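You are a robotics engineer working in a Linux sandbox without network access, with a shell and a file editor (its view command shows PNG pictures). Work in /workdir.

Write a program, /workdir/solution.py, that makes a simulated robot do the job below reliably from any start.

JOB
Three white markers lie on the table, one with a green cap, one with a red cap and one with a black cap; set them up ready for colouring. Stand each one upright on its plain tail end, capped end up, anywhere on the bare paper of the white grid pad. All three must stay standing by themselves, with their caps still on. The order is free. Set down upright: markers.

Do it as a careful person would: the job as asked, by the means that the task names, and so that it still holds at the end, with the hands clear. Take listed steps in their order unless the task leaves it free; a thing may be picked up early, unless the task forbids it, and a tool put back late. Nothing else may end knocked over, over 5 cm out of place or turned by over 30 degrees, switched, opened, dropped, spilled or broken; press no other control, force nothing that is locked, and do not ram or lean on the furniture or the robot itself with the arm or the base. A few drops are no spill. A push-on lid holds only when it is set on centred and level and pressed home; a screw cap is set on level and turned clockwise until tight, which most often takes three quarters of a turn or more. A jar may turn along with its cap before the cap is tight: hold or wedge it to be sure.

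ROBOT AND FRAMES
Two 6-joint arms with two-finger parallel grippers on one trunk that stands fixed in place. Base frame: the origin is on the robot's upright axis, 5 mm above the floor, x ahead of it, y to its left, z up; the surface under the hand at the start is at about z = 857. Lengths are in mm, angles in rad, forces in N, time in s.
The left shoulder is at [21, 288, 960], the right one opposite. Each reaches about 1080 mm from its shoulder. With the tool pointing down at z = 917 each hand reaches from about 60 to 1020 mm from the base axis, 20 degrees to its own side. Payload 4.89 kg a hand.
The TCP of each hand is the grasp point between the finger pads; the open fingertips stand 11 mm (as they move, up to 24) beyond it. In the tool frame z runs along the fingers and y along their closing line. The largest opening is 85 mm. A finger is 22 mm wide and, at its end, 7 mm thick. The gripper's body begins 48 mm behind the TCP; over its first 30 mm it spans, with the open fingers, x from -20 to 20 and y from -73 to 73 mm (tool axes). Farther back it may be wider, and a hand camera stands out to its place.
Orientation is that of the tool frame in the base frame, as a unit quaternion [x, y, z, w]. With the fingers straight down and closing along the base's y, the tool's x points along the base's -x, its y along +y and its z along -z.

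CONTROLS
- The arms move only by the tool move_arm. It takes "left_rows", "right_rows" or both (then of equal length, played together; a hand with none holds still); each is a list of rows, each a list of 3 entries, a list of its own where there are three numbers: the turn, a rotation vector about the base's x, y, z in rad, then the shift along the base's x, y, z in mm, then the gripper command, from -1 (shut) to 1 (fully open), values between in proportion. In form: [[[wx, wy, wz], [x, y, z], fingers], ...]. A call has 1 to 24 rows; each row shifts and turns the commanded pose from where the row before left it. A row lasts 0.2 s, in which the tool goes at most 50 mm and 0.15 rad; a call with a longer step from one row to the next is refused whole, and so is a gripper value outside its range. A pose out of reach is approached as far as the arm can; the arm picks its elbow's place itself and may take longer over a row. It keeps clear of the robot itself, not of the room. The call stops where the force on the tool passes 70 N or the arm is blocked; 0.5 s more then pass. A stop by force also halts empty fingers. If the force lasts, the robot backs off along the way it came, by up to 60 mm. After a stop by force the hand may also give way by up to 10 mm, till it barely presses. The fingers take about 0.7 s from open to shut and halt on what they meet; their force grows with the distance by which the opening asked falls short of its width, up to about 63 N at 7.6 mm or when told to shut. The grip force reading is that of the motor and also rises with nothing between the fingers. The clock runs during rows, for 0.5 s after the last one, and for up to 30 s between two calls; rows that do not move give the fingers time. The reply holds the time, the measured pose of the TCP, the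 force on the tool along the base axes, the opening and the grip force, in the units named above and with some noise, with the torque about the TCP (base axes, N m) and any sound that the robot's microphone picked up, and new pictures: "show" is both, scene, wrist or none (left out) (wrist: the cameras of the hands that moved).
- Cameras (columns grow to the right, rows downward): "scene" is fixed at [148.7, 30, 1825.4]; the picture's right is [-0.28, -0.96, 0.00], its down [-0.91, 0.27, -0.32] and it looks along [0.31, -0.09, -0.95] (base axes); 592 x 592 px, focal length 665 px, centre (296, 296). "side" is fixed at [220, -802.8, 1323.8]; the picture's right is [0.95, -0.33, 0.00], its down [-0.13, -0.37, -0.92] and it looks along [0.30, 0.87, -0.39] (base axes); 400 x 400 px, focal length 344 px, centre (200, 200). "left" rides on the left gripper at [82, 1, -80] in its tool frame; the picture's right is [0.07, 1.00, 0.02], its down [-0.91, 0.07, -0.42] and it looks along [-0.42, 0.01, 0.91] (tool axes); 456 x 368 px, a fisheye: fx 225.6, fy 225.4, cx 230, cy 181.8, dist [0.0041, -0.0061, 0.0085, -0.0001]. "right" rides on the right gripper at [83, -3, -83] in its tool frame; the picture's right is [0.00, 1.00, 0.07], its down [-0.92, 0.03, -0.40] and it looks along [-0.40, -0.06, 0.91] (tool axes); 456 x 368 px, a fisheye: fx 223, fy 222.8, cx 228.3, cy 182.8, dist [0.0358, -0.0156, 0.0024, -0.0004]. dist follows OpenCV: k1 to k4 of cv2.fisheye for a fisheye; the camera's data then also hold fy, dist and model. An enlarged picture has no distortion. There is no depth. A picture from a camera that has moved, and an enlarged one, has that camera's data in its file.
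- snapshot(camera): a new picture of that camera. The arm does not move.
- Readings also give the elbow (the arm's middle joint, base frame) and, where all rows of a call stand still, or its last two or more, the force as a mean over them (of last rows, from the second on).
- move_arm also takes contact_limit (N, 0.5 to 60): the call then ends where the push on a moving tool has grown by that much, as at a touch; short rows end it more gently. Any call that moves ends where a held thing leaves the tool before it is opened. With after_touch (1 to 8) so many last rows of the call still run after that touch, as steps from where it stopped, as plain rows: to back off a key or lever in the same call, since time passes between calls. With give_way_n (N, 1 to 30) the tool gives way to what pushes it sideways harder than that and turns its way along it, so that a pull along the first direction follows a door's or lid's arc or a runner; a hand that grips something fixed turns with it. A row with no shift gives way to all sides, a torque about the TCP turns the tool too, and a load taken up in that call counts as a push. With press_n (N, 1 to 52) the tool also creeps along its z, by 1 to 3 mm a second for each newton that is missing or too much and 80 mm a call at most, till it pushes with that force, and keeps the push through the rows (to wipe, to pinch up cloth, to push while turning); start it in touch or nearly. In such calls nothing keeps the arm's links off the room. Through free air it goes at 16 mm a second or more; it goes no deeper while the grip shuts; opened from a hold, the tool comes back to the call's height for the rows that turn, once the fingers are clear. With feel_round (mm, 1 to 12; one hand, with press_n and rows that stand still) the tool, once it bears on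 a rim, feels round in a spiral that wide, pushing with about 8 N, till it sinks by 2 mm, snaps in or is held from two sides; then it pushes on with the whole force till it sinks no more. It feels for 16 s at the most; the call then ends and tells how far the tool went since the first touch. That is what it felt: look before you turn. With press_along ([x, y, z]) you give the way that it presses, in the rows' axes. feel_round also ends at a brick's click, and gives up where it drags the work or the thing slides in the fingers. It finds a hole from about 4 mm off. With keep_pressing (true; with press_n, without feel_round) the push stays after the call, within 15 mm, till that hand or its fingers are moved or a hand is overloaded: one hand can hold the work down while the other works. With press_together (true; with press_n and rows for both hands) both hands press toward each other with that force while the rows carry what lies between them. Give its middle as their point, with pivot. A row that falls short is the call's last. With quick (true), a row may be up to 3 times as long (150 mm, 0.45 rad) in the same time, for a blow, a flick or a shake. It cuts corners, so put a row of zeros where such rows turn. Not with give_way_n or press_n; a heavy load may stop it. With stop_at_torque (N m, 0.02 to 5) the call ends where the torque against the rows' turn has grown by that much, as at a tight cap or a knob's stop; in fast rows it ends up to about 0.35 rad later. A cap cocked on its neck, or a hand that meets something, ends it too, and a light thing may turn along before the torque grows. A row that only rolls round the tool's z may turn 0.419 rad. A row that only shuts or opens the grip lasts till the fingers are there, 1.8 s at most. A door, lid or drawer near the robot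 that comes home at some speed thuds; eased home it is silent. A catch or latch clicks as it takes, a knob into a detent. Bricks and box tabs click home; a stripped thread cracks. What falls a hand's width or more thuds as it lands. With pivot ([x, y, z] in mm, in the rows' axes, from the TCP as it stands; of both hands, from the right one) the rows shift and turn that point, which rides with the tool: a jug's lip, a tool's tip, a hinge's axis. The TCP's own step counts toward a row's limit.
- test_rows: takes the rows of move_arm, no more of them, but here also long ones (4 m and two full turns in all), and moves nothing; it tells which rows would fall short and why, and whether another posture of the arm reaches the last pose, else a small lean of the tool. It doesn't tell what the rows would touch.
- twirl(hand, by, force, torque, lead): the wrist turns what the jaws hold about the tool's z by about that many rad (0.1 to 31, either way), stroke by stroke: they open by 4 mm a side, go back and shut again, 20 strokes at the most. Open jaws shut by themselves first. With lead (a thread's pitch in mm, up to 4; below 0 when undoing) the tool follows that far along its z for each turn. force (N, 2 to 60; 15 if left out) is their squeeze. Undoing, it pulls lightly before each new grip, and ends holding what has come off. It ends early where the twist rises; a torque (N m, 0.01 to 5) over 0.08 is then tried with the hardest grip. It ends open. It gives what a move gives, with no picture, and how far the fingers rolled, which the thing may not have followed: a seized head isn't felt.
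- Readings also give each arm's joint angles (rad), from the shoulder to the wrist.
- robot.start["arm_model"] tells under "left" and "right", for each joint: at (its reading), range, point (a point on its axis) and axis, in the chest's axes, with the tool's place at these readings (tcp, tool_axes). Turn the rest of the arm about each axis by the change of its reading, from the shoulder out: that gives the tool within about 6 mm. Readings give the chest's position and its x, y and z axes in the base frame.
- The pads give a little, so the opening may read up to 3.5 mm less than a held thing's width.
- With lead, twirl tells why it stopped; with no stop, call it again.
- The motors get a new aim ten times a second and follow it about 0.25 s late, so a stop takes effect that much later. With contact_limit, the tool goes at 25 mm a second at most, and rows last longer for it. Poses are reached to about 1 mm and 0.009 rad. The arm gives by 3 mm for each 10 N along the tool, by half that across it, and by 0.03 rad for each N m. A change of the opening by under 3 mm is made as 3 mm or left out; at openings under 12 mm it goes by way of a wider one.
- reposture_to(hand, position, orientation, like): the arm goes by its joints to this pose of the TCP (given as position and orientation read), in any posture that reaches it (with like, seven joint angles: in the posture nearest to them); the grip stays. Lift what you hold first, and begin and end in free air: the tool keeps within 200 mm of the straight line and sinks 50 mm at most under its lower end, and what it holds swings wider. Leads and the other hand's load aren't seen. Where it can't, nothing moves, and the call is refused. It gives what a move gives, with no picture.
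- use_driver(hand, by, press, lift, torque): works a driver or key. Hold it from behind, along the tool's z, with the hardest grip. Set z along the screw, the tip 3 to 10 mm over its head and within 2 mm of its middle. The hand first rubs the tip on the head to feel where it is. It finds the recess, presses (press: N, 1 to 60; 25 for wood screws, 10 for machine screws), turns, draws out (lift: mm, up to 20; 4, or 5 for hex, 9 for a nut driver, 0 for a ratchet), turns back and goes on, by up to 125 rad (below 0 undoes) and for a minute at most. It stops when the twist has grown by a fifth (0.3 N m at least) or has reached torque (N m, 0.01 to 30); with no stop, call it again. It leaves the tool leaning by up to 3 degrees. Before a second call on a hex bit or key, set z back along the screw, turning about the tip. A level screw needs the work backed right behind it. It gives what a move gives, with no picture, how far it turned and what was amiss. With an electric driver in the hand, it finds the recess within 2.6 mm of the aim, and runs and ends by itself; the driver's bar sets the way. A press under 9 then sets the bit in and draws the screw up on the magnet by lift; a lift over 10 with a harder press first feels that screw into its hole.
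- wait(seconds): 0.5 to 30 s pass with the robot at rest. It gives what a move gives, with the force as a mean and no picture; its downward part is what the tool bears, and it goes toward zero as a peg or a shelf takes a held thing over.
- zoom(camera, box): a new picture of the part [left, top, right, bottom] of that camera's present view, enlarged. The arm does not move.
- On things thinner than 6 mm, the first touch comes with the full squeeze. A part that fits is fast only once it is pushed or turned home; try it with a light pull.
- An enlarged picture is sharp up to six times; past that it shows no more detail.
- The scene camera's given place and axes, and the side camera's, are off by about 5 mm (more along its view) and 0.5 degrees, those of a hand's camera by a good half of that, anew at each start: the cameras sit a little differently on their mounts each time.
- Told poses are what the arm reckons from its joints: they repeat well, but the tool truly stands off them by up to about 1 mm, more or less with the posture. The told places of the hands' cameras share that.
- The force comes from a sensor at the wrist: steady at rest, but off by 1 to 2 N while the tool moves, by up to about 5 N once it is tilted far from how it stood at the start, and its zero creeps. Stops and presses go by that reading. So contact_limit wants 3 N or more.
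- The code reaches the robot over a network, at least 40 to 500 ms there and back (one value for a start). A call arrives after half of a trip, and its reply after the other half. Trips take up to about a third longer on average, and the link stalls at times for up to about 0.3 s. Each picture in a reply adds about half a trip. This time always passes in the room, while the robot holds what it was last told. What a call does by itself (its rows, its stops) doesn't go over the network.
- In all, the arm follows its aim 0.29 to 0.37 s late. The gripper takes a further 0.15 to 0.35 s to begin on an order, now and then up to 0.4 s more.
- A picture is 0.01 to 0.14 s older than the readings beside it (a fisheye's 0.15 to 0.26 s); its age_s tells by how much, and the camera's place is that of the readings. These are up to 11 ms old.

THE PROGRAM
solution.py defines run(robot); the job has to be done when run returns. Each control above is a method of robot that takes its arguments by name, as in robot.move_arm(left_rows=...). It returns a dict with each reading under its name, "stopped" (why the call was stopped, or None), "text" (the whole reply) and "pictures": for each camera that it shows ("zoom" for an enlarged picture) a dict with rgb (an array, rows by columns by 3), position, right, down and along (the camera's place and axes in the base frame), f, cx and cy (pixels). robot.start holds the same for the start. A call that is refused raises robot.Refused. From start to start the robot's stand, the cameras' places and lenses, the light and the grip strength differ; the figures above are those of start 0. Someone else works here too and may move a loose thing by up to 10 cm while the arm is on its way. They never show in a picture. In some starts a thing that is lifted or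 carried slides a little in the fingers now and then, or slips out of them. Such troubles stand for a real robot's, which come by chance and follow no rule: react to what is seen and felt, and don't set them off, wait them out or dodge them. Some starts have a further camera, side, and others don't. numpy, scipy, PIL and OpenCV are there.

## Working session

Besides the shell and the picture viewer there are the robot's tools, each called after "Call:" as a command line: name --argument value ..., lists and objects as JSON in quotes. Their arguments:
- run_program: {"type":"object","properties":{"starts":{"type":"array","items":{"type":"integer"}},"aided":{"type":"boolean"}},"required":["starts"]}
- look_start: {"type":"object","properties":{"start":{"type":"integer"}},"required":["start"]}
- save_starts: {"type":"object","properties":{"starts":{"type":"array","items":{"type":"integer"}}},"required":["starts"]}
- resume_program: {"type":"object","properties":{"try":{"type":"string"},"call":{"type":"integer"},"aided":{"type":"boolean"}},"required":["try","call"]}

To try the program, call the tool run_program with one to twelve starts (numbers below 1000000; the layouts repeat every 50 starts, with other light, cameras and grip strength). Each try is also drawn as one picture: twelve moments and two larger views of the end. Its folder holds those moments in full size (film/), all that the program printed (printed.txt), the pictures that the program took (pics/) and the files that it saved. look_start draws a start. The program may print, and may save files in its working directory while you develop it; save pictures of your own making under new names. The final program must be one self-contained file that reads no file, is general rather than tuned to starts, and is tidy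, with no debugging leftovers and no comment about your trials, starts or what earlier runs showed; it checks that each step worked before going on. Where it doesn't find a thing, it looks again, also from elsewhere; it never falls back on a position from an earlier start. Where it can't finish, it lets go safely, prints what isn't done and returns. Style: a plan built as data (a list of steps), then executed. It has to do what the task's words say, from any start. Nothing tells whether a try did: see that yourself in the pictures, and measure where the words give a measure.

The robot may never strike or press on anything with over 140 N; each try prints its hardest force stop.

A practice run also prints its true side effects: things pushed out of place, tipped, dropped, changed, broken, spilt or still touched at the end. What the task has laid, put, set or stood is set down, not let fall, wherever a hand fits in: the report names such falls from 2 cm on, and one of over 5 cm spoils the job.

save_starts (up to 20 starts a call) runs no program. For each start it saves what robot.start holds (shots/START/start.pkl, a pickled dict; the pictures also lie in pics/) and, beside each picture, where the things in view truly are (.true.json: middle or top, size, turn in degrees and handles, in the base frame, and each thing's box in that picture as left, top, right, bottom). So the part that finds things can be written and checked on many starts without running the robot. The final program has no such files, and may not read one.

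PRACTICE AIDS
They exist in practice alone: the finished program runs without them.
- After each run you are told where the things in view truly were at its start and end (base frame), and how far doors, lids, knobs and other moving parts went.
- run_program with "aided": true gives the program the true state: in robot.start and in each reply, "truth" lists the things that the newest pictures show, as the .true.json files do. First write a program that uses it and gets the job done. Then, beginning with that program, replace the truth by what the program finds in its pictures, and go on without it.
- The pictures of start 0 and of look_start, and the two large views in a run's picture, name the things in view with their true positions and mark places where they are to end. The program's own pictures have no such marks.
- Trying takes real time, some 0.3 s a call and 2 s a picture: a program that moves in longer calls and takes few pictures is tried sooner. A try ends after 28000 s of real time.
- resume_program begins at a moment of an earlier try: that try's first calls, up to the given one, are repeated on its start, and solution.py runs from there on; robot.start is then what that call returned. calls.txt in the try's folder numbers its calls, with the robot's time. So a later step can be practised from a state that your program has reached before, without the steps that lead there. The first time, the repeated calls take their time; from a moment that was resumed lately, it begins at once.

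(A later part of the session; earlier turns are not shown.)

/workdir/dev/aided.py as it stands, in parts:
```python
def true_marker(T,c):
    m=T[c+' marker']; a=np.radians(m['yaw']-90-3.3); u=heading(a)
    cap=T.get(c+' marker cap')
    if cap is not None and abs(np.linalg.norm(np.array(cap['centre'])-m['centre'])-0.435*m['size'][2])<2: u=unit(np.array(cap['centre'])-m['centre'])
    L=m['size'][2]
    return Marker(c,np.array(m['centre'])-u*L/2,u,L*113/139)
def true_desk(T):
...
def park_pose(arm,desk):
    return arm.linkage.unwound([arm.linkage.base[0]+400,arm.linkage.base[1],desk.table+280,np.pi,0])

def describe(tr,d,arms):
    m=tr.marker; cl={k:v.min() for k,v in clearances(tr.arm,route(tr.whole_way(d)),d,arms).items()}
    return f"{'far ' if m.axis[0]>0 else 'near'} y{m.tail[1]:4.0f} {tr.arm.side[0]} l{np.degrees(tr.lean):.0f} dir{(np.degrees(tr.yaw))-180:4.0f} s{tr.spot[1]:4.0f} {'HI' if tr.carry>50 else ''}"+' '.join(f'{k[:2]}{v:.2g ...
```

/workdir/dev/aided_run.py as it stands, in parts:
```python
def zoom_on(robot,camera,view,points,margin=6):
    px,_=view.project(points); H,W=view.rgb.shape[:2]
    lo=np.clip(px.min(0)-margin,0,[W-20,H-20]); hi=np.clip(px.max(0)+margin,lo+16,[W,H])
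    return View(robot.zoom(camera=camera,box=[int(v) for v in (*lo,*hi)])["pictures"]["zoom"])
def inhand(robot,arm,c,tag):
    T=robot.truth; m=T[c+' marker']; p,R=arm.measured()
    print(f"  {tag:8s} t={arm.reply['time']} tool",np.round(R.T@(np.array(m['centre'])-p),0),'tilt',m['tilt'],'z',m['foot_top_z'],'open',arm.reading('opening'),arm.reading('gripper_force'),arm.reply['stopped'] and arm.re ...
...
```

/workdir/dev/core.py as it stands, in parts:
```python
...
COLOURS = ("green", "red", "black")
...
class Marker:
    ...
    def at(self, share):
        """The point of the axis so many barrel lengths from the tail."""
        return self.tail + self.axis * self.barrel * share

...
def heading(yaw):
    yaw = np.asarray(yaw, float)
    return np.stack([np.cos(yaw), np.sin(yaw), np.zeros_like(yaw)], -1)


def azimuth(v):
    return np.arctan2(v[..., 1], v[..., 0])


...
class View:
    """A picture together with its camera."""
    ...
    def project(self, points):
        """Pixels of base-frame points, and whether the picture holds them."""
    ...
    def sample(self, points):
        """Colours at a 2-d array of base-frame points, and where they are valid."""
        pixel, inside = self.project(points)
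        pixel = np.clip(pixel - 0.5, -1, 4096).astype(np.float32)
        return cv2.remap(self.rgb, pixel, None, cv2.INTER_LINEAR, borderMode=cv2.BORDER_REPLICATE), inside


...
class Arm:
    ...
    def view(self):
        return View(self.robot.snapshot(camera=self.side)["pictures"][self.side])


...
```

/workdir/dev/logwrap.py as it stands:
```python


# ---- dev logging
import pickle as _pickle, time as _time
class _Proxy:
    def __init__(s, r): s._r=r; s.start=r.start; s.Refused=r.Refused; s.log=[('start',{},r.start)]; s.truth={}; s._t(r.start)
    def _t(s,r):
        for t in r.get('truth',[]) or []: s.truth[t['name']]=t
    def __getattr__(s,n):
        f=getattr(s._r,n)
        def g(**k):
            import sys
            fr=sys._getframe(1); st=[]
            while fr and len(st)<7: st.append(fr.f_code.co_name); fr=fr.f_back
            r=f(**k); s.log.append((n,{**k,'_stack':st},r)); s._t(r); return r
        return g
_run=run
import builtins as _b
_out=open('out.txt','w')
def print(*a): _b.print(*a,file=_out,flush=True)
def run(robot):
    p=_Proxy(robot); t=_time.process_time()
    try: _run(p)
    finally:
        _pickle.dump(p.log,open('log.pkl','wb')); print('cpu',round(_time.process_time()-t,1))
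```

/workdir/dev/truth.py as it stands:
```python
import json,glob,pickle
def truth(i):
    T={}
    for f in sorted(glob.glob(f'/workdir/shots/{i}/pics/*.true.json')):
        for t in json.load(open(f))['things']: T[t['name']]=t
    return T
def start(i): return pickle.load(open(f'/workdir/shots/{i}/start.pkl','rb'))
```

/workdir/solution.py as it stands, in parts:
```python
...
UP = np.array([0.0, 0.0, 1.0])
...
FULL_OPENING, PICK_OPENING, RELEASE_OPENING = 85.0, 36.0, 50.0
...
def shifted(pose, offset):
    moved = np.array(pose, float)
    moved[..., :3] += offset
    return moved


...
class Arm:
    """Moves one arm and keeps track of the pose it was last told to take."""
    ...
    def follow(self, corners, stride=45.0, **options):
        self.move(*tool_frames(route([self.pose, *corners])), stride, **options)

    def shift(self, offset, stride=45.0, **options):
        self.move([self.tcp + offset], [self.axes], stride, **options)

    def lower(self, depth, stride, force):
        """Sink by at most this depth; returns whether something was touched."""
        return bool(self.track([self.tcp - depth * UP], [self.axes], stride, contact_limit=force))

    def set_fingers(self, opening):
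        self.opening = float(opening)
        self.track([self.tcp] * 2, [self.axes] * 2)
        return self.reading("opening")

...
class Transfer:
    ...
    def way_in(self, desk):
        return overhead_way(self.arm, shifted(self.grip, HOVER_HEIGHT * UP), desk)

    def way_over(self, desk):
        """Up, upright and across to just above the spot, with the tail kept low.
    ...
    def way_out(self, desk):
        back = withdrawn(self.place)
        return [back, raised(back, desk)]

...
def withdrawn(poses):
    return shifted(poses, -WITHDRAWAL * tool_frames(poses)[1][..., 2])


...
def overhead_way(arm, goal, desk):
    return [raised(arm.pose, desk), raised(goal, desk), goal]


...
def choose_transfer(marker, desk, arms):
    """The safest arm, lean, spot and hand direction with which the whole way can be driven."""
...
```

View /workdir/dev/m.png

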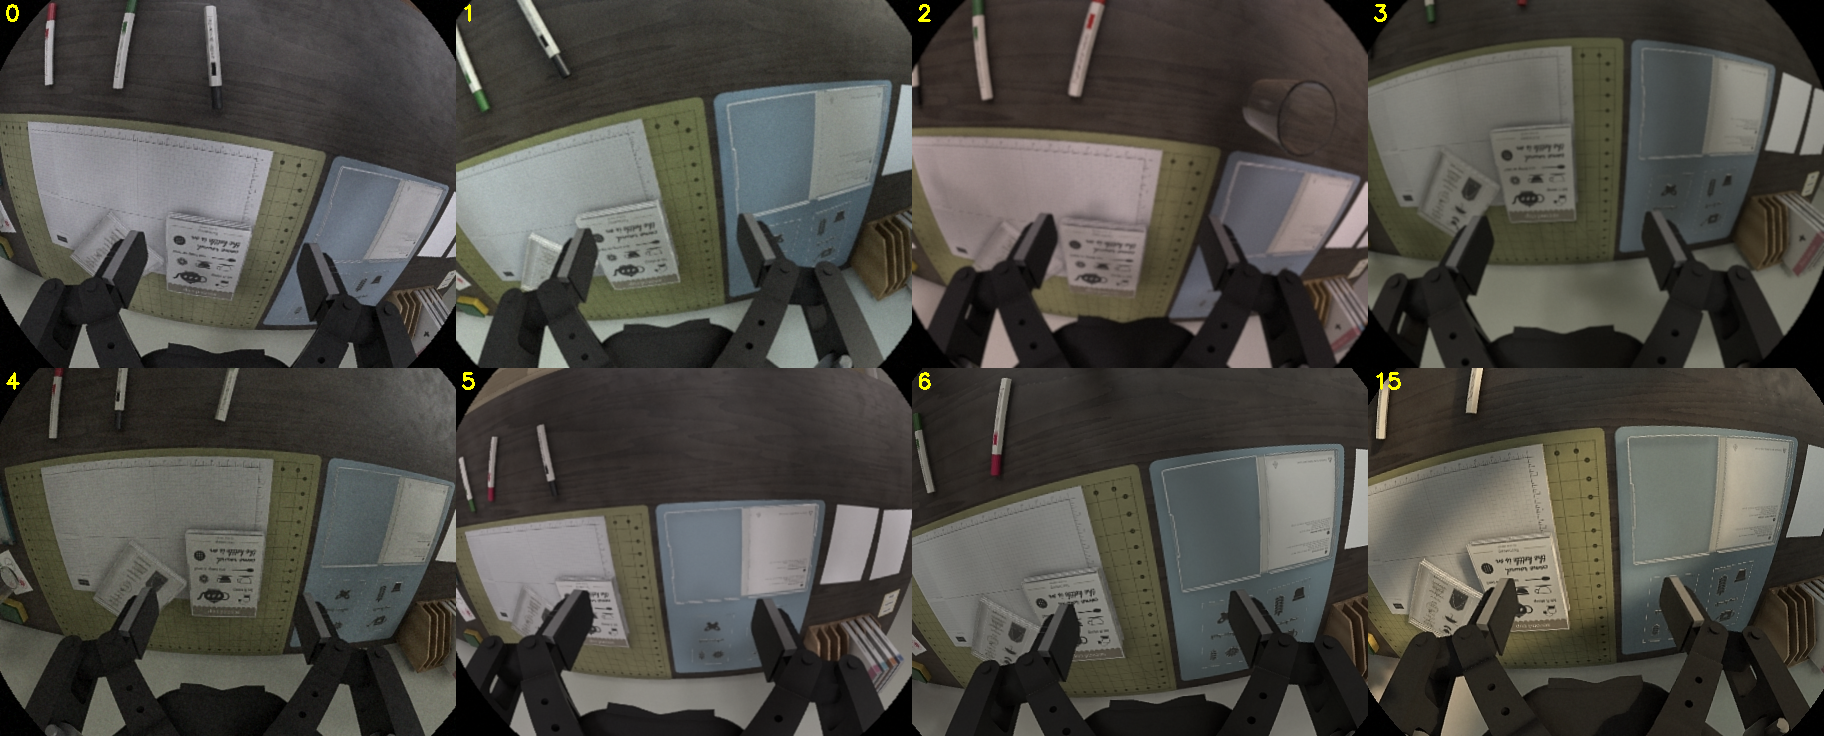

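```bash
cd /workdir && cat > dev/sweep_exp.py <<'EOF'
import sys,time; sys.path.insert(0,'dev')
from core import *
from truth import *
def grid(centre, half_size, step, yaw=0.0):
    along, across = (np.arange(-int(h / step), int(h / step) + 1) * step for h in half_size)
    return np.asarray(centre) + along[:, None, None] * heading(yaw) + across[None, :, None] * heading(yaw + np.pi / 2)
def blur(im,s): return cv2.GaussianBlur(im,(0,0),s)
def detail(view,pts):
    rgb,ok=view.sample(pts)
    if view.fisheye: ok&=view.project(pts)[0][...,1]<view.centre[1]+30
    tone=np.log(rgb+15)
    d=blur(tone,1.0)-blur(tone,3.0)
    d/=np.sqrt(blur((d*d).sum(-1),4.0)+0.003)[...,None]
    return d*ndimage.binary_erosion(ok,iterations=2)[...,None]
def agree(views,z,step):
    pts=grid([650,0,z],(450,650),step)
    ds=[detail(v,pts) for v in views]
    return (np.sum(sum(ds)**2)-sum(np.sum(d*d) for d in ds))/2*step**2/1e3
for names in (['scene','left','right'],['scene','left','right','side']):
  errs=[];rat=[]
  for i in range(40):
    s=start(i); T=truth(i); tz=T['red marker']['foot_top_z'][0]
    views=[View(s['pictures'][n]) for n in names]
    t=time.process_time()
    top=min(s['left_position'][2],s['right_position'][2])
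    zs=np.arange(top-560,top-40,8.)
    sc=np.array([agree(views,z,7) for z in zs]); z0=zs[sc.argmax()]
    second=sc[np.abs(zs-z0)>40].max()
    z2=np.arange(z0-12,z0+12,2.); sc2=np.array([agree(views,z,4) for z in z2]); z1=z2[sc2.argmax()]
    errs.append((z0-tz,z1-tz,top-tz)); rat.append(sc.max()/second)
  errs=np.array(errs); print(names,errs.mean(0),errs.std(0),errs.min(0),errs.max(0),np.sort(rat)[:6],time.process_time()-t)
EOF
cat src/*.py > dev/core.py; python dev/sweep_exp.py
```

```text
['scene', 'left', 'right'] [  2.15   1.6  233.15] [19.82425282 21.89551324 30.49886883] [-105.4 -117.4  192.2] [ 30.   32.  288.9] [1.0364376 1.0615423 1.1527793 1.1870042 1.1953449 1.2648189] 1.6350248379999925
['scene', 'left', 'right', 'side'] [  6.75   6.3  233.15] [ 5.15567648  4.86862404 30.49886883] [ -6.4  -6.8 192.2] [ 22.6  22.6 288.9] [1.5977496 1.8846023 2.2511854 2.3915274 2.4618814 2.7181108] 1.8800311130000011
```

```bash
cd /workdir && cat > dev/moves.py <<'EOF'
import sys,pickle,glob,numpy as np
for d in sorted(sum([glob.glob(a) for a in sys.argv[1:]],[])):
    log=pickle.load(open(d+'/log.pkl','rb')); last={}
    for k,(n,kw,r) in enumerate(log):
        for t in r.get('truth') or []:
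            c=np.array(t['centre']); nm=t['name']
            if nm in last and np.linalg.norm(c-last[nm])>3 and 'cap' not in nm:
                near=min([np.linalg.norm(c-r[s+'_position']) for s in('left','right') if s+'_position' in r] or [999])
                if near>75: print(d,k,n,nm,last[nm],c,round(near))
            last[nm]=c
EOF
python dev/moves.py 'runs/004*' 'runs/005*'; python - <<'EOF'
import sys; sys.path.insert(0,'/workdir/dev')
from truth import *
for n,t in truth(2).items(): print(n,t['centre'],t['size'],t.get('yaw'),t['foot_top_z'])
EOF
```

```text
runs/004_start31 18 move_arm grid paper pad [594.   8. 708.] [639.  10. 708.] 187
runs/004_start31 18 move_arm sailboat stamp [660. -17. 720.] [704. -15. 720.] 234
runs/004_start31 18 move_arm September stamp [672. -29. 714.] [716. -27. 714.] 248
runs/004_start31 18 move_arm month stamp case spine [668. -81. 717.] [713. -79. 717.] 255
runs/004_start31 18 move_arm gift tag stamp [690.  11. 714.] [733.  14. 714.] 262
runs/004_start31 18 move_arm apple stamp [700. -52. 720.] [745. -49. 720.] 275
runs/004_start31 18 move_arm tea stamp case lid [671. 140. 722.] [714. 142. 722.] 280
runs/004_start31 18 move_arm season stamp sheet [710. -34. 721.] [755. -31. 721.] 281
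runs/004_start31 18 move_arm month stamp case [711. -33. 721.] [756. -30. 721.] 282
runs/004_start31 18 move_arm tea stamp case sleeve [671. 144. 724.] [714. 147. 724.] 282
runs/004_start31 20 zoom December stamp [643.  -3. 714.] [687.  -1. 714.] 999
runs/004_start31 20 zoom fir tree stamp [687.  16. 720.] [730.  19. 720.] 999
runs/004_start31 23 move_arm black marker [510.  10. 769.] [566.  41. 716.] 489
runs/004_start31 27 move_arm tea stamp case [671. 143. 713.] [714. 146. 713.] 204
runs/004_start6 18 move_arm green marker [383.  21. 739.] [383.  38. 705.] 110
runs/005_start13 16 move_arm black marker [375. -19. 887.] [391. -21. 887.] 77
green marker [480.0, -1.0, 786.0] [15.0, 16.0, 140.0] -85.0 [779.0, 794.0]
grid paper pad [756.0, 3.0, 783.0] [457.0, 295.0, 4.0] -95.0 [781.0, 785.0]
red marker [488.0, 148.0, 786.0] [15.0, 16.0, 140.0] -102.0 [779.0, 794.0]
black marker [461.0, -143.0, 786.0] [15.0, 16.0, 140.0] 85.0 [779.0, 794.0]
tumbler [555.0, 388.0, 826.0] [85.0, 82.0, 94.0] -79.0 [779.0, 873.0]
red marker cap [430.0, 164.0, 786.0] [14.0, 14.0, 32.0] -99.0 [779.0, 793.0]
black marker cap [521.0, -152.0, 786.0] [14.0, 14.0, 32.0] 88.0 [779.0, 793.0]Traceback (most recent call last):
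  File "<stdin>", line 3, in <module>
KeyError: 'size'
```

```bash
cd /workdir && cat > dev/data.py <<'EOF'
import pickle,glob,copy,numpy as np
def pictures(pattern):
    """yields (run, call, name, kwargs, picture, truth, last reply with readings)"""
    for d in sorted(glob.glob('/workdir/'+pattern),key=lambda d:(d.split('_start')[0],int(d.split('_start')[1]))):
        log=pickle.load(open(d+'/log.pkl','rb')); T={}; last=log[0][2]
        for k,(n,kw,r) in enumerate(log):
            for t in r.get('truth') or []: T[t['name']]=t
            if 'left_position' in r: last=r
            for cam,p in (r.get('pictures') or {}).items():
                yield d.split('/')[-1],k,cam,kw,p,dict(T),last
def tile(ims,cols,path='/workdir/dev/m.png',labels=None):
    import cv2
    H=max(i.shape[0] for i in ims);W=max(i.shape[1] for i in ims); rows=-(-len(ims)//cols)
    M=np.zeros((rows*H,cols*W,3),np.uint8)
    for k,im in enumerate(ims):
        im=np.clip(im,0,255).astype(np.uint8)
        if im.ndim==2: im=np.dstack([im]*3)
        im=np.ascontiguousarray(im)
        if labels: cv2.putText(im,str(labels[k]),(3,13),0,0.42,(255,255,0),1)
        M[k//cols*H:k//cols*H+im.shape[0],k%cols*W:k%cols*W+im.shape[1]]=im
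    cv2.imwrite(path,M[...,::-1])
EOF
cat > dev/e1.py <<'EOF'
import sys; sys.path.insert(0,'dev')
from core import *
from data import *
exec(open('dev/aided.py').read())
def grid(centre, half_size, step, yaw=0.0):
    along, across = (np.arange(-int(h / step), int(h / step) + 1) * step for h in half_size)
    return np.asarray(centre) + along[:, None, None] * heading(yaw) + across[None, :, None] * heading(yaw + np.pi / 2)
ims=[];lab=[];seen=set()
for run,k,cam,kw,p,T,last in pictures('runs/00[45]*'):
    if cam=='zoom' and kw['camera']=='scene' and (run not in seen or run.endswith('31')):
        first=run not in seen
        seen.add(run); v=View(p)
        for c in COLOURS:
            if T[c+' marker']['tilt']<80 or (not first and c!='black'): continue
            m=true_marker(T,c)
            im,ok=v.sample(grid(m.at(.64),(85,22),0.5,azimuth(m.axis))); ims.append(255*(im/255)**.7); lab.append(run[9:])
tile(ims,20,labels=lab)
EOF
python dev/e1.py
```

```text
(no output)
```

View /workdir/dev/m.png

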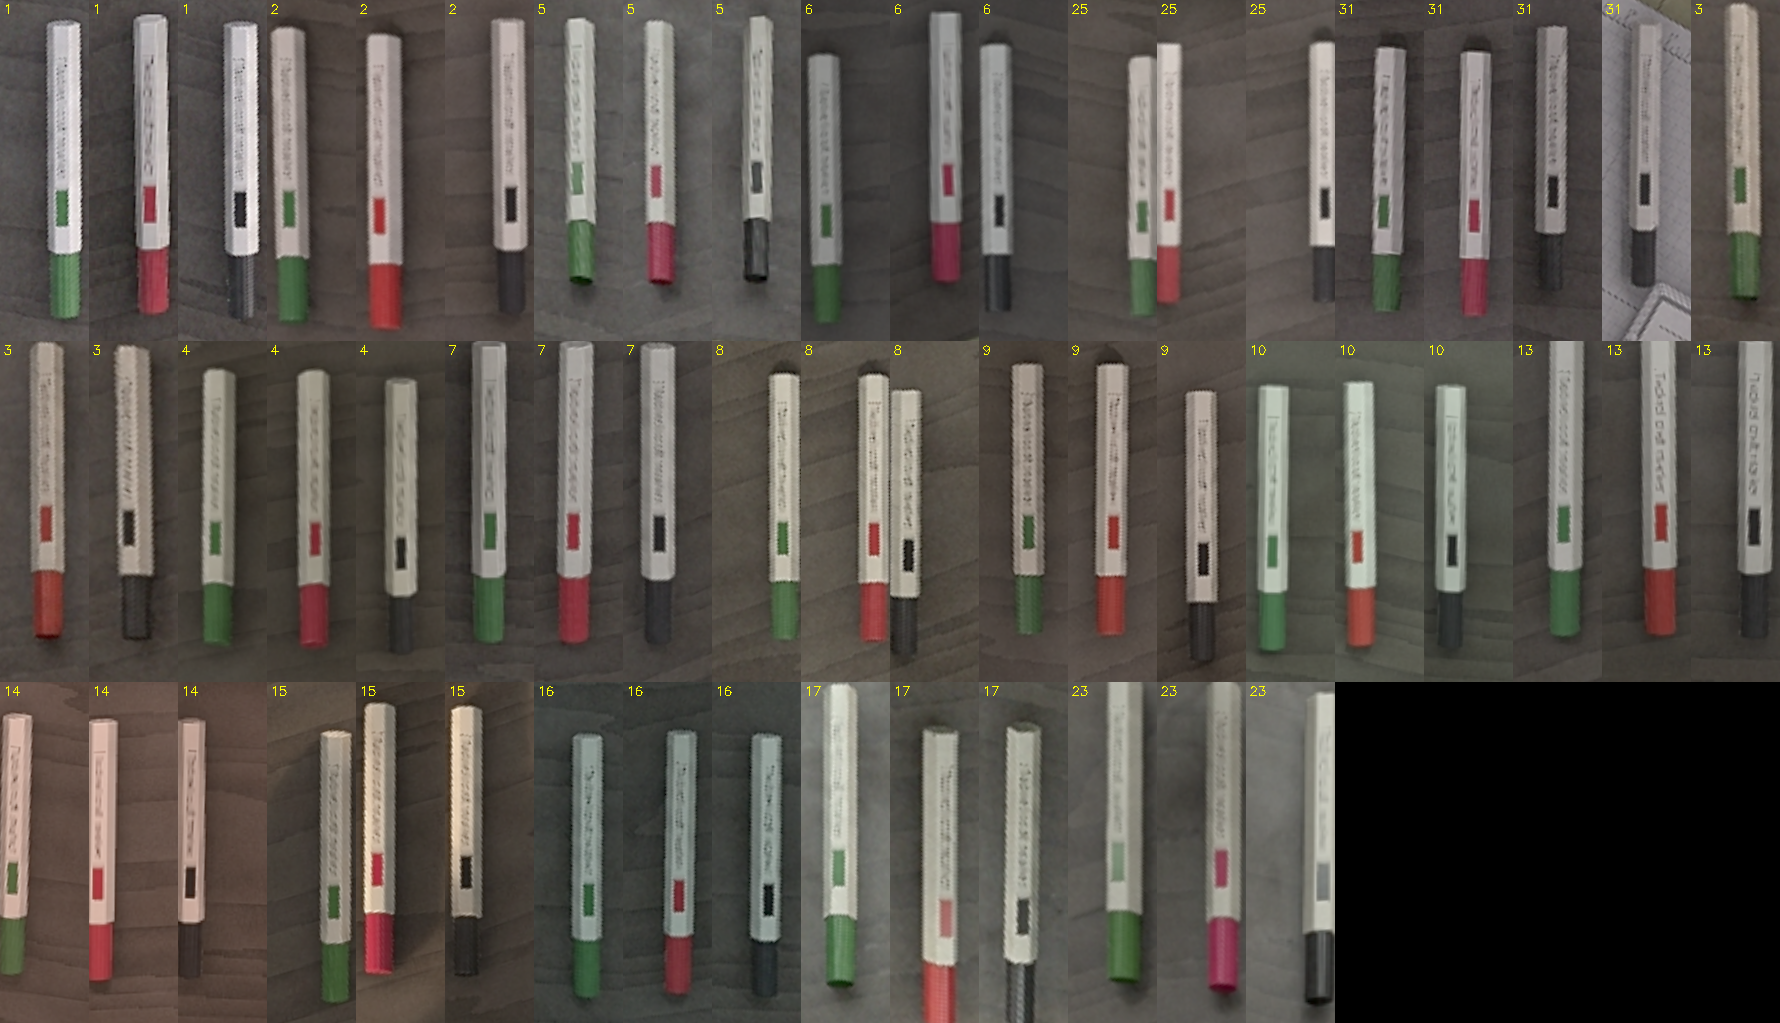

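```bash
cd /workdir && cat > dev/e2.py <<'EOF'
import sys; sys.path.insert(0,'dev')
from core import *
from data import *
exec(open('dev/aided.py').read())
def grid(centre, half_size, step, yaw=0.0):
    along, across = (np.arange(-int(h / step), int(h / step) + 1) * step for h in half_size)
    return np.asarray(centre) + along[:, None, None] * heading(yaw) + across[None, :, None] * heading(yaw + np.pi / 2)
ims=[];lab=[];raw=[]
for run,k,cam,kw,p,T,last in pictures('runs/00[45]*'):
    if cam in('left','right') and k>0:
        v=View(p); tcp=np.array(last[cam+'_position'])
        for c in COLOURS:
            if T[c+' marker']['tilt']<80: continue
            m=true_marker(T,c)
            if np.linalg.norm((m.at(.77)-tcp)[:2])<40 and tcp[2]-m.tail[2]>90:
                im,ok=v.sample(grid(m.at(.64),(85,22),0.5,azimuth(m.axis))); ims.append(255*(im/255)**.7); lab.append(run[9:])
                if c=='black': raw.append(v.rgb)
tile(ims,20,labels=lab); tile(raw[:8],4,'dev/m1.png')
EOF
python dev/e2.py
```

```text
(no output)
```

View /workdir/dev/m.png

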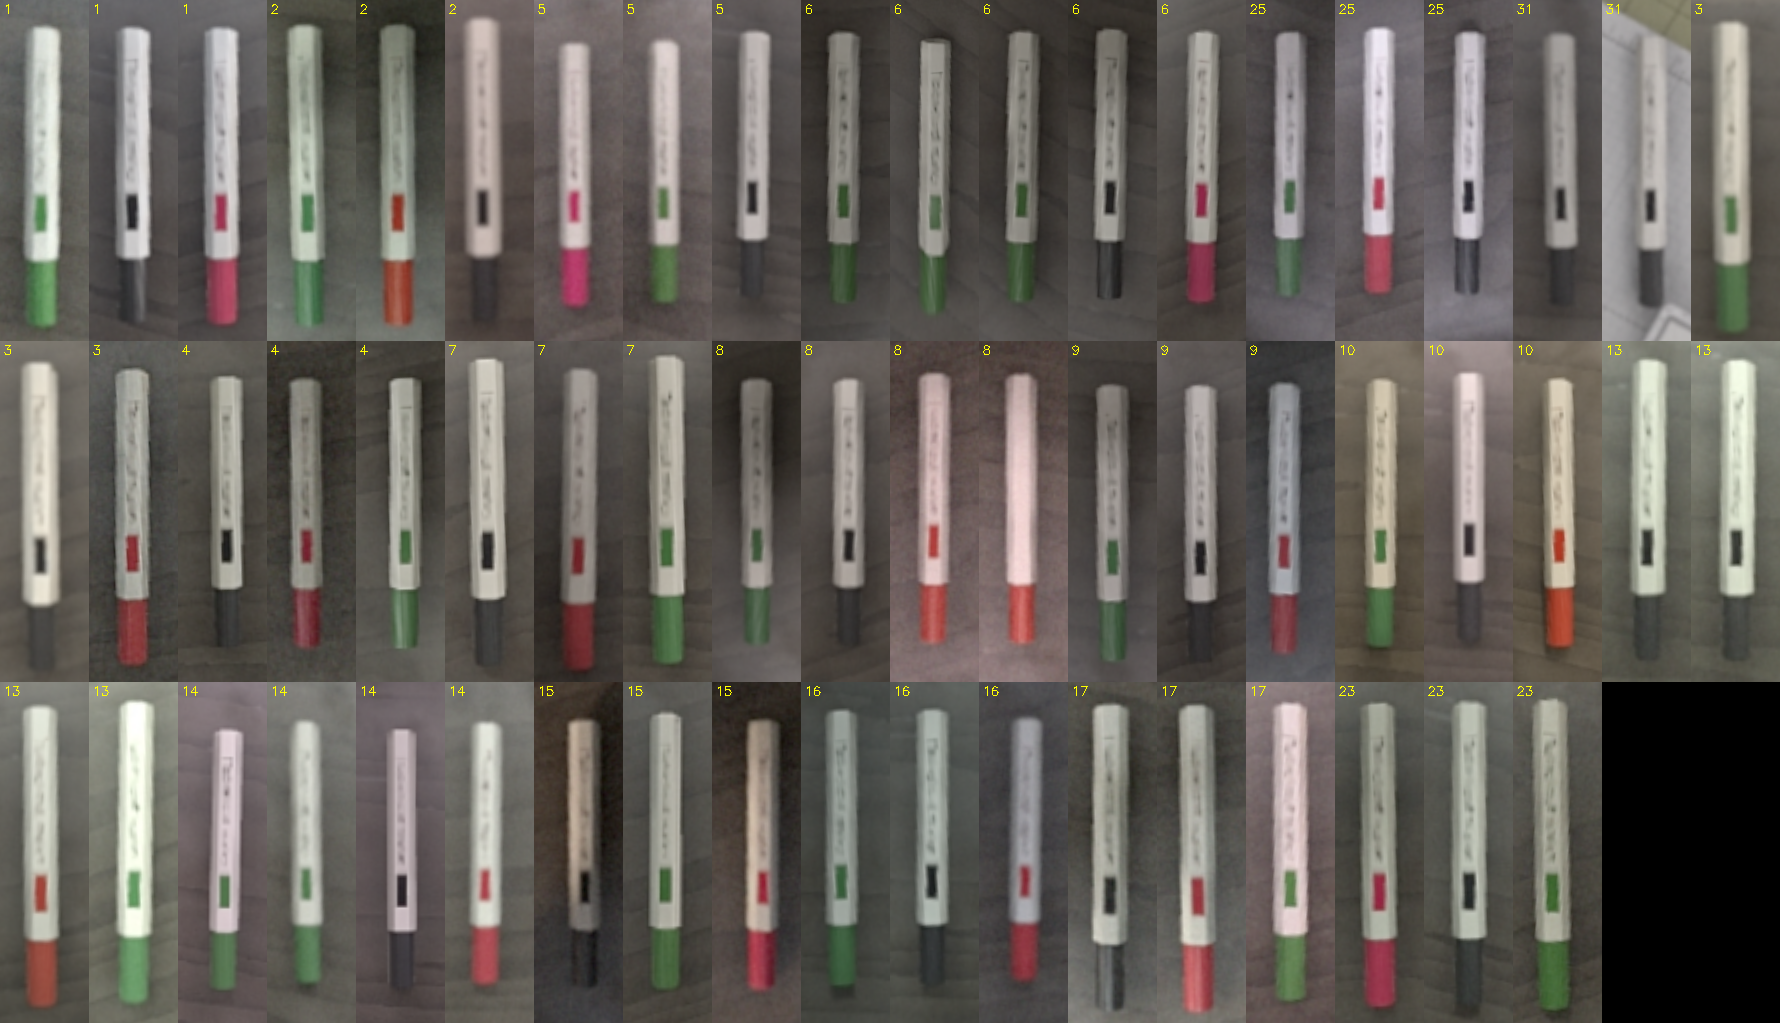

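View /workdir/dev/m1.png

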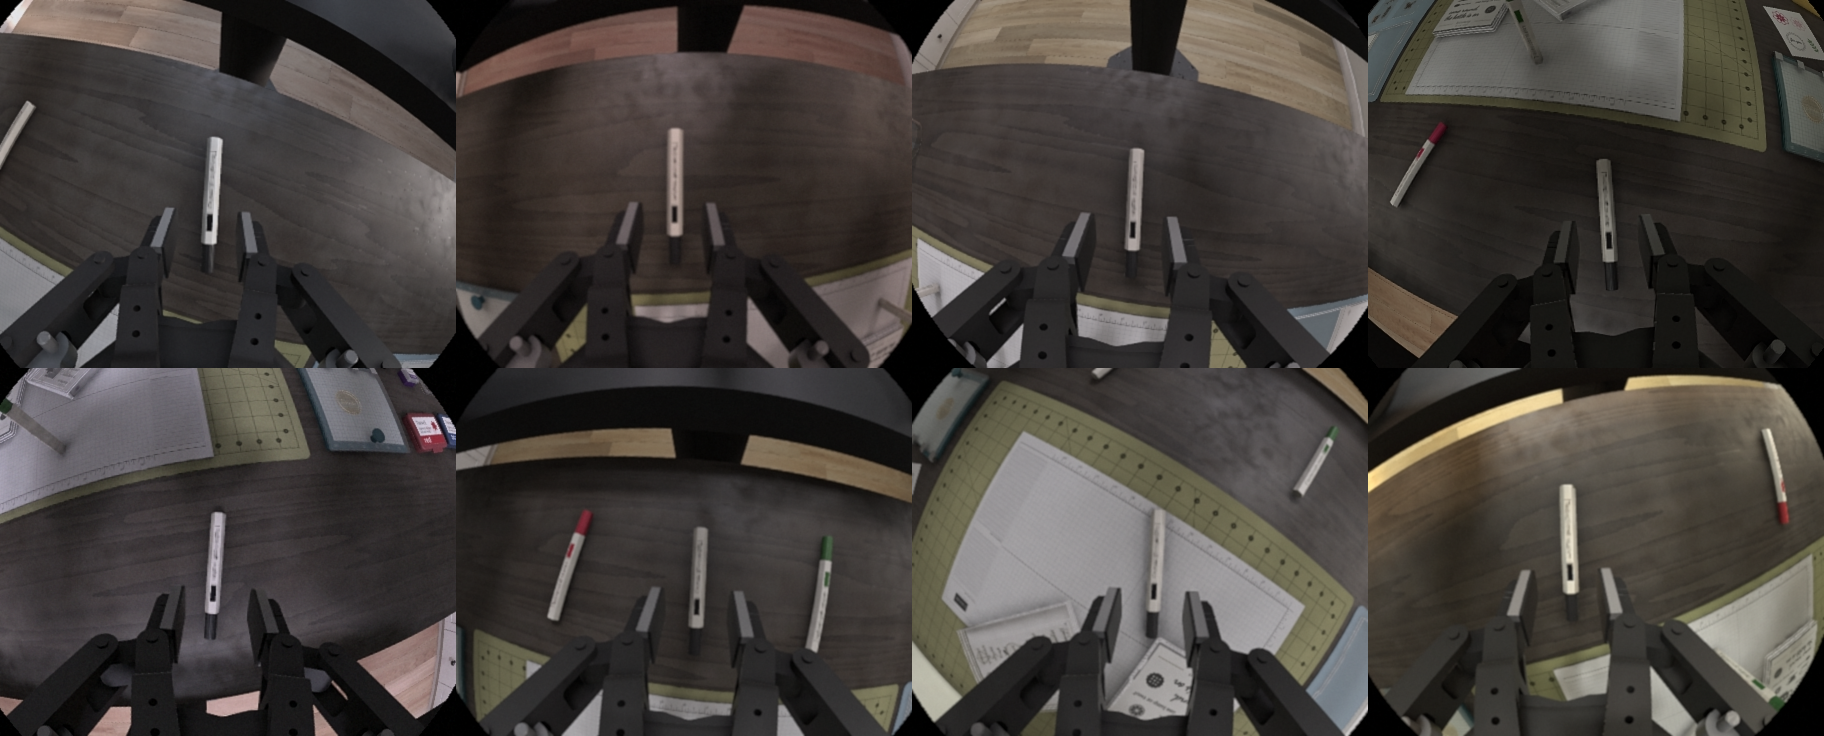

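```bash
cd /workdir && cat > dev/e3.py <<'EOF'
import sys; sys.path.insert(0,'dev')
from core import *
from data import *
ims=[];lab=[]
for run,k,cam,kw,p,T,last in pictures('runs/005_start1[56]'):
    if k>0 and kw.get('camera') in('left','right'):
        side=kw['camera']; R=Rotation.from_quat(last[side+'_orientation']).as_matrix()
        if cam=='zoom' or R[2,0]<0:
            ims.append(cv2.resize(p['rgb'],None,fx=.7,fy=.7,interpolation=cv2.INTER_AREA)); lab.append(f'{run[9:]} {k}')
tile(ims,8,labels=lab)
EOF
python dev/e3.py; python - <<'EOF'
import pickle
log=pickle.load(open('/workdir/runs/005_start16/log.pkl','rb'))
for k,(n,kw,r) in enumerate(log[-16:]):
    if n=='move_arm': print(kw['_stack'][1:3],r['right_ft_force'],r['right_torque'],r['right_position'])
print(log[-11][2]['text'])
EOF
```

```text
['set_fingers', 'run'] [1.1, 0.0, 1.3] [-0.04, 0.11, 0.02] [686.2, -130.2, 761.9]
['move', 'follow'] [-1.0, -1.6, -2.8] [0.07, -0.45, 0.16] [757.7, 21.2, 837.9]
['move', 'follow'] [-0.3, -1.2, -1.9] [0.07, -0.29, 0.11] [847.9, 161.1, 835.7]
['lower', 'run'] [-0.3, -1.0, -0.9] [0.05, -0.36, 0.1] [847.9, 161.0, 826.7]
['set_fingers', 'run'] [-0.7, -1.2, -2.0] [0.06, -0.37, 0.14] [848.8, 161.4, 826.9]
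['set_fingers', 'run'] [-0.8, -1.0, -1.9] [0.04, -0.37, 0.11] [848.7, 161.4, 826.9]
['move', 'follow'] [-0.4, -0.9, -2.3] [0.04, -0.38, 0.07] [788.9, 161.1, 856.1]
['move', 'follow'] [-0.6, -0.9, -2.4] [0.03, -0.42, 0.06] [789.2, 161.4, 959.7]
['move', 'follow'] [0.6, 0.4, 0.0] [-0.05, 0.13, -0.01] [453.6, -420.7, 1035.0]
3.03 times; it has an f, cx and cy of its own
```

View /workdir/dev/m.png

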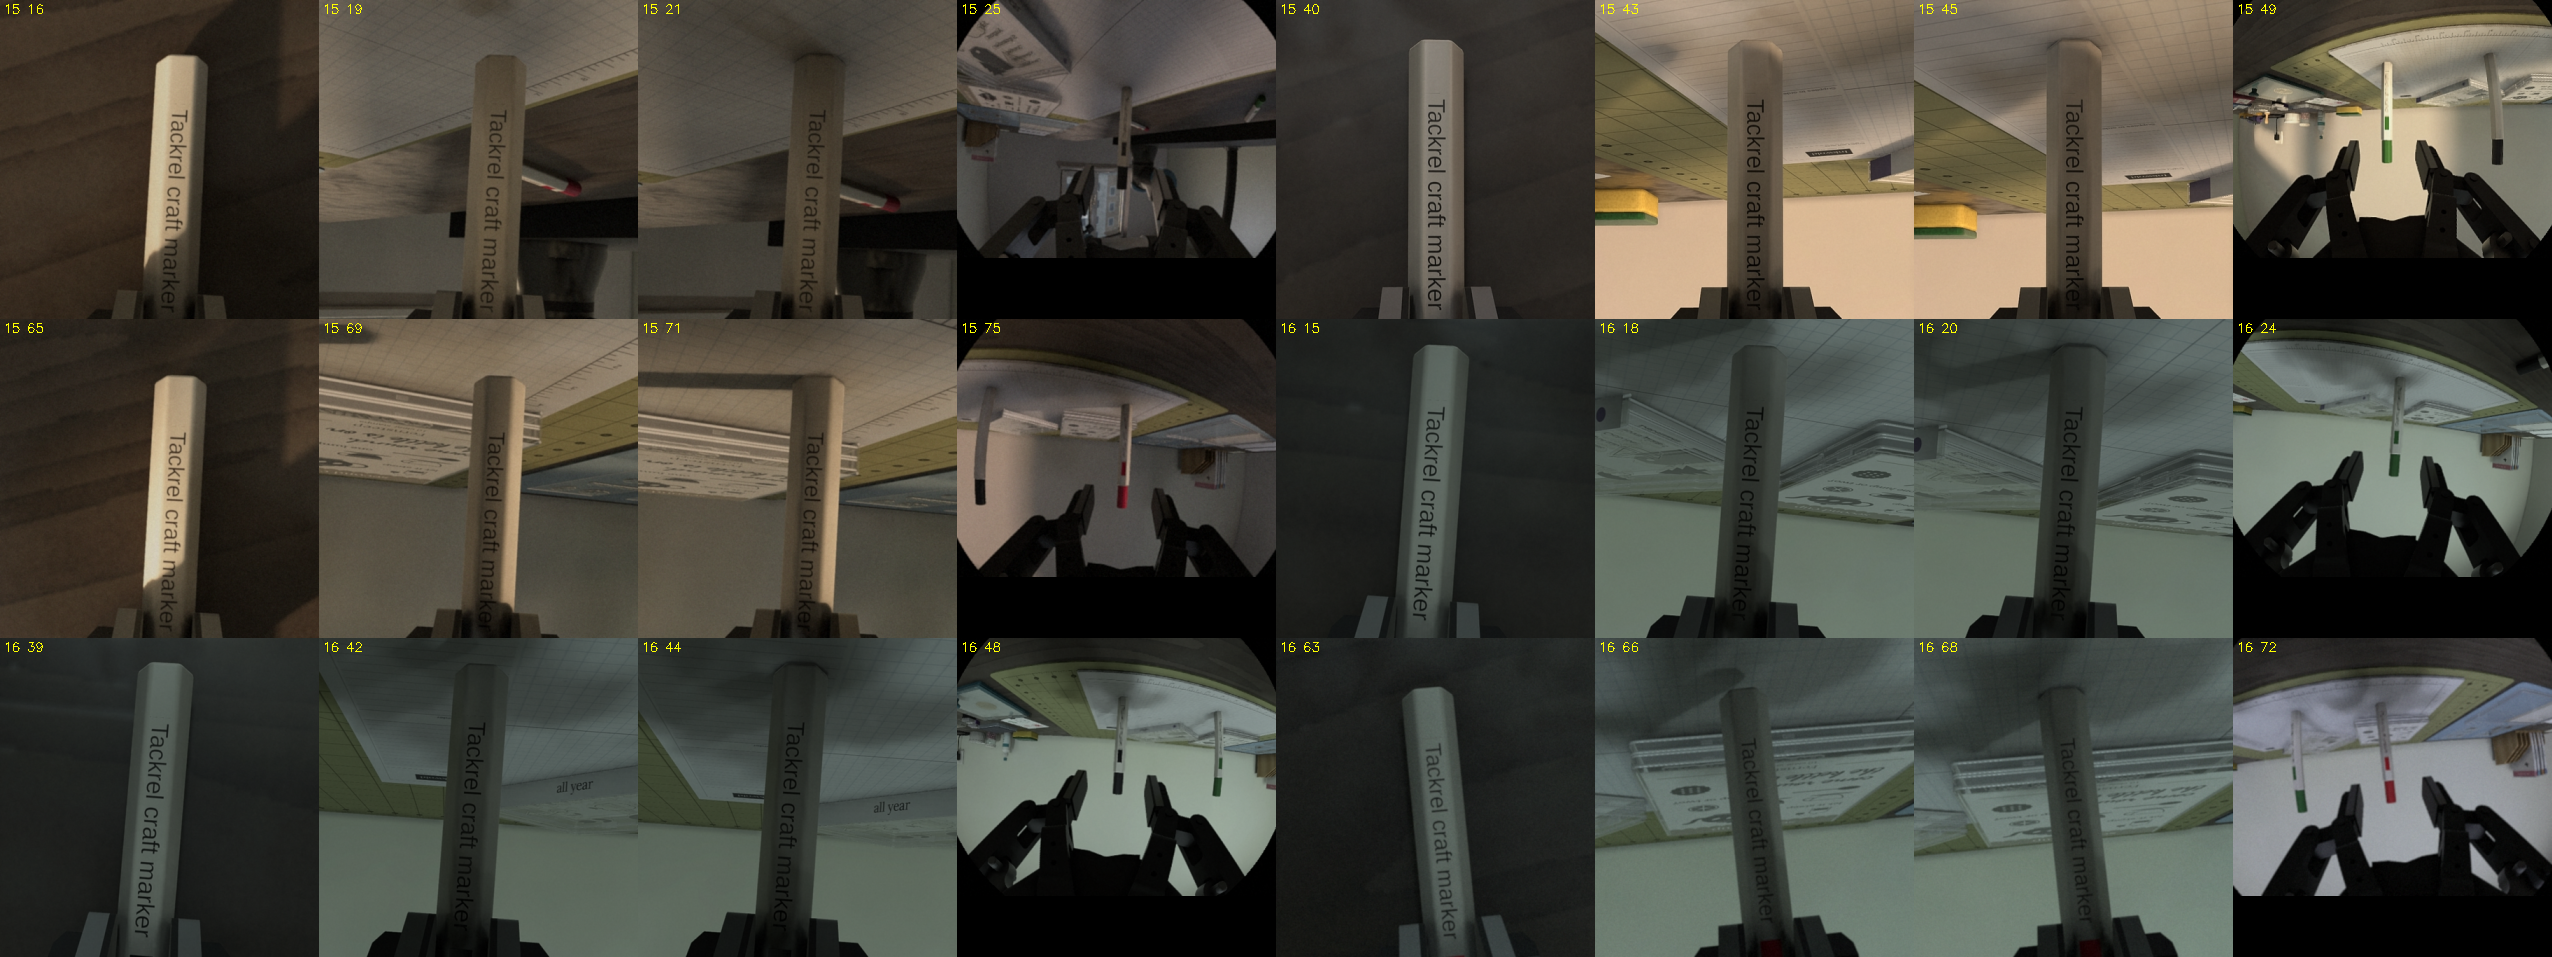

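```bash
cd /workdir && python - <<'EOF'
s=open('dev/aided_run.py').read()
head=s[:s.index('def run(robot)')]
open('dev/topple_run.py','w').write(head+'''
def run(robot):
    arms=[Arm(robot,'left'),Arm(robot,'right')]
    d=true_desk(robot.truth); rng=np.random.default_rng(int(d.table*7))
    for a,sg in zip(arms,(1,-1)):
        a.shift(np.array([0,60.*sg,20])); a.view()
    def park(a): a.opening=PICK_OPENING; a.follow(overhead_way(a,park_pose(a,d),d))
    def survey():
        v=View(robot.start['pictures']['scene'])
        c=d.spots[:,:3].mean(0)
        zoom_on(robot,'scene',v,[c+[x,y,0] for x in(-330,200) for y in(-300,300)])
    for a in arms: park(a)
    survey()
    for c in COLOURS:
        m=d.lying[c]=true_marker(robot.truth,c)
        try:
            tr=choose_transfer(m,d,arms); arm=tr.arm; print(c,describe(tr,d,arms))
            arm.follow([*tr.way_in(d),shifted(tr.grip,8*UP)])
            arm.lower(20,1.0,4); arm.shift(2*UP); v=arm.view()
            arm.set_fingers(0)
            pts=[m.at(s)+arm.axes[:,1]*y for s in(-.1,.65) for y in(-20,20)]
            over=tr.way_over(d)
            arm.follow(over[:4]); arm.follow(over[4:],25)
            arm.follow([arm.pose+[0,0,0,0,np.radians(rng.choice([-9,12,16]))]])
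            arm.lower(28,1.5,3.5); zoom_on(robot,arm.side,v,pts); inhand(robot,arm,c,'down')
            arm.set_fingers(RELEASE_OPENING)
            out=tr.way_out(d); arm.follow(out[:1],20); arm.view(); inhand(robot,arm,c,'back'); print(arm.reply['text'][-200:])
            arm.follow(out[1:])
        except Setback as e:
            print('  SETBACK',e); arm.set_fingers(RELEASE_OPENING); arm.follow([withdrawn(arm.pose)])
        park(arm); d.lying[c]=true_marker(robot.truth,c)
    survey(); robot.snapshot(camera='scene')
    for c in COLOURS:
        if robot.truth[c+' marker']['tilt']<45: d.standing[c]=true_marker(robot.truth,c)
    for c in COLOURS:
        if c in d.standing: continue
        m=d.lying[c]=true_marker(robot.truth,c)
        try:
            tr=choose_transfer(m,d,arms); arm=tr.arm
            arm.follow(tr.way_in(d)); arm.view(); park(arm)
        except Setback as e: print('  SETBACK',e)
''')
EOF
cat src/*.py dev/aided.py dev/topple_run.py dev/logwrap.py > solution.py
```

```text
(no output)
```

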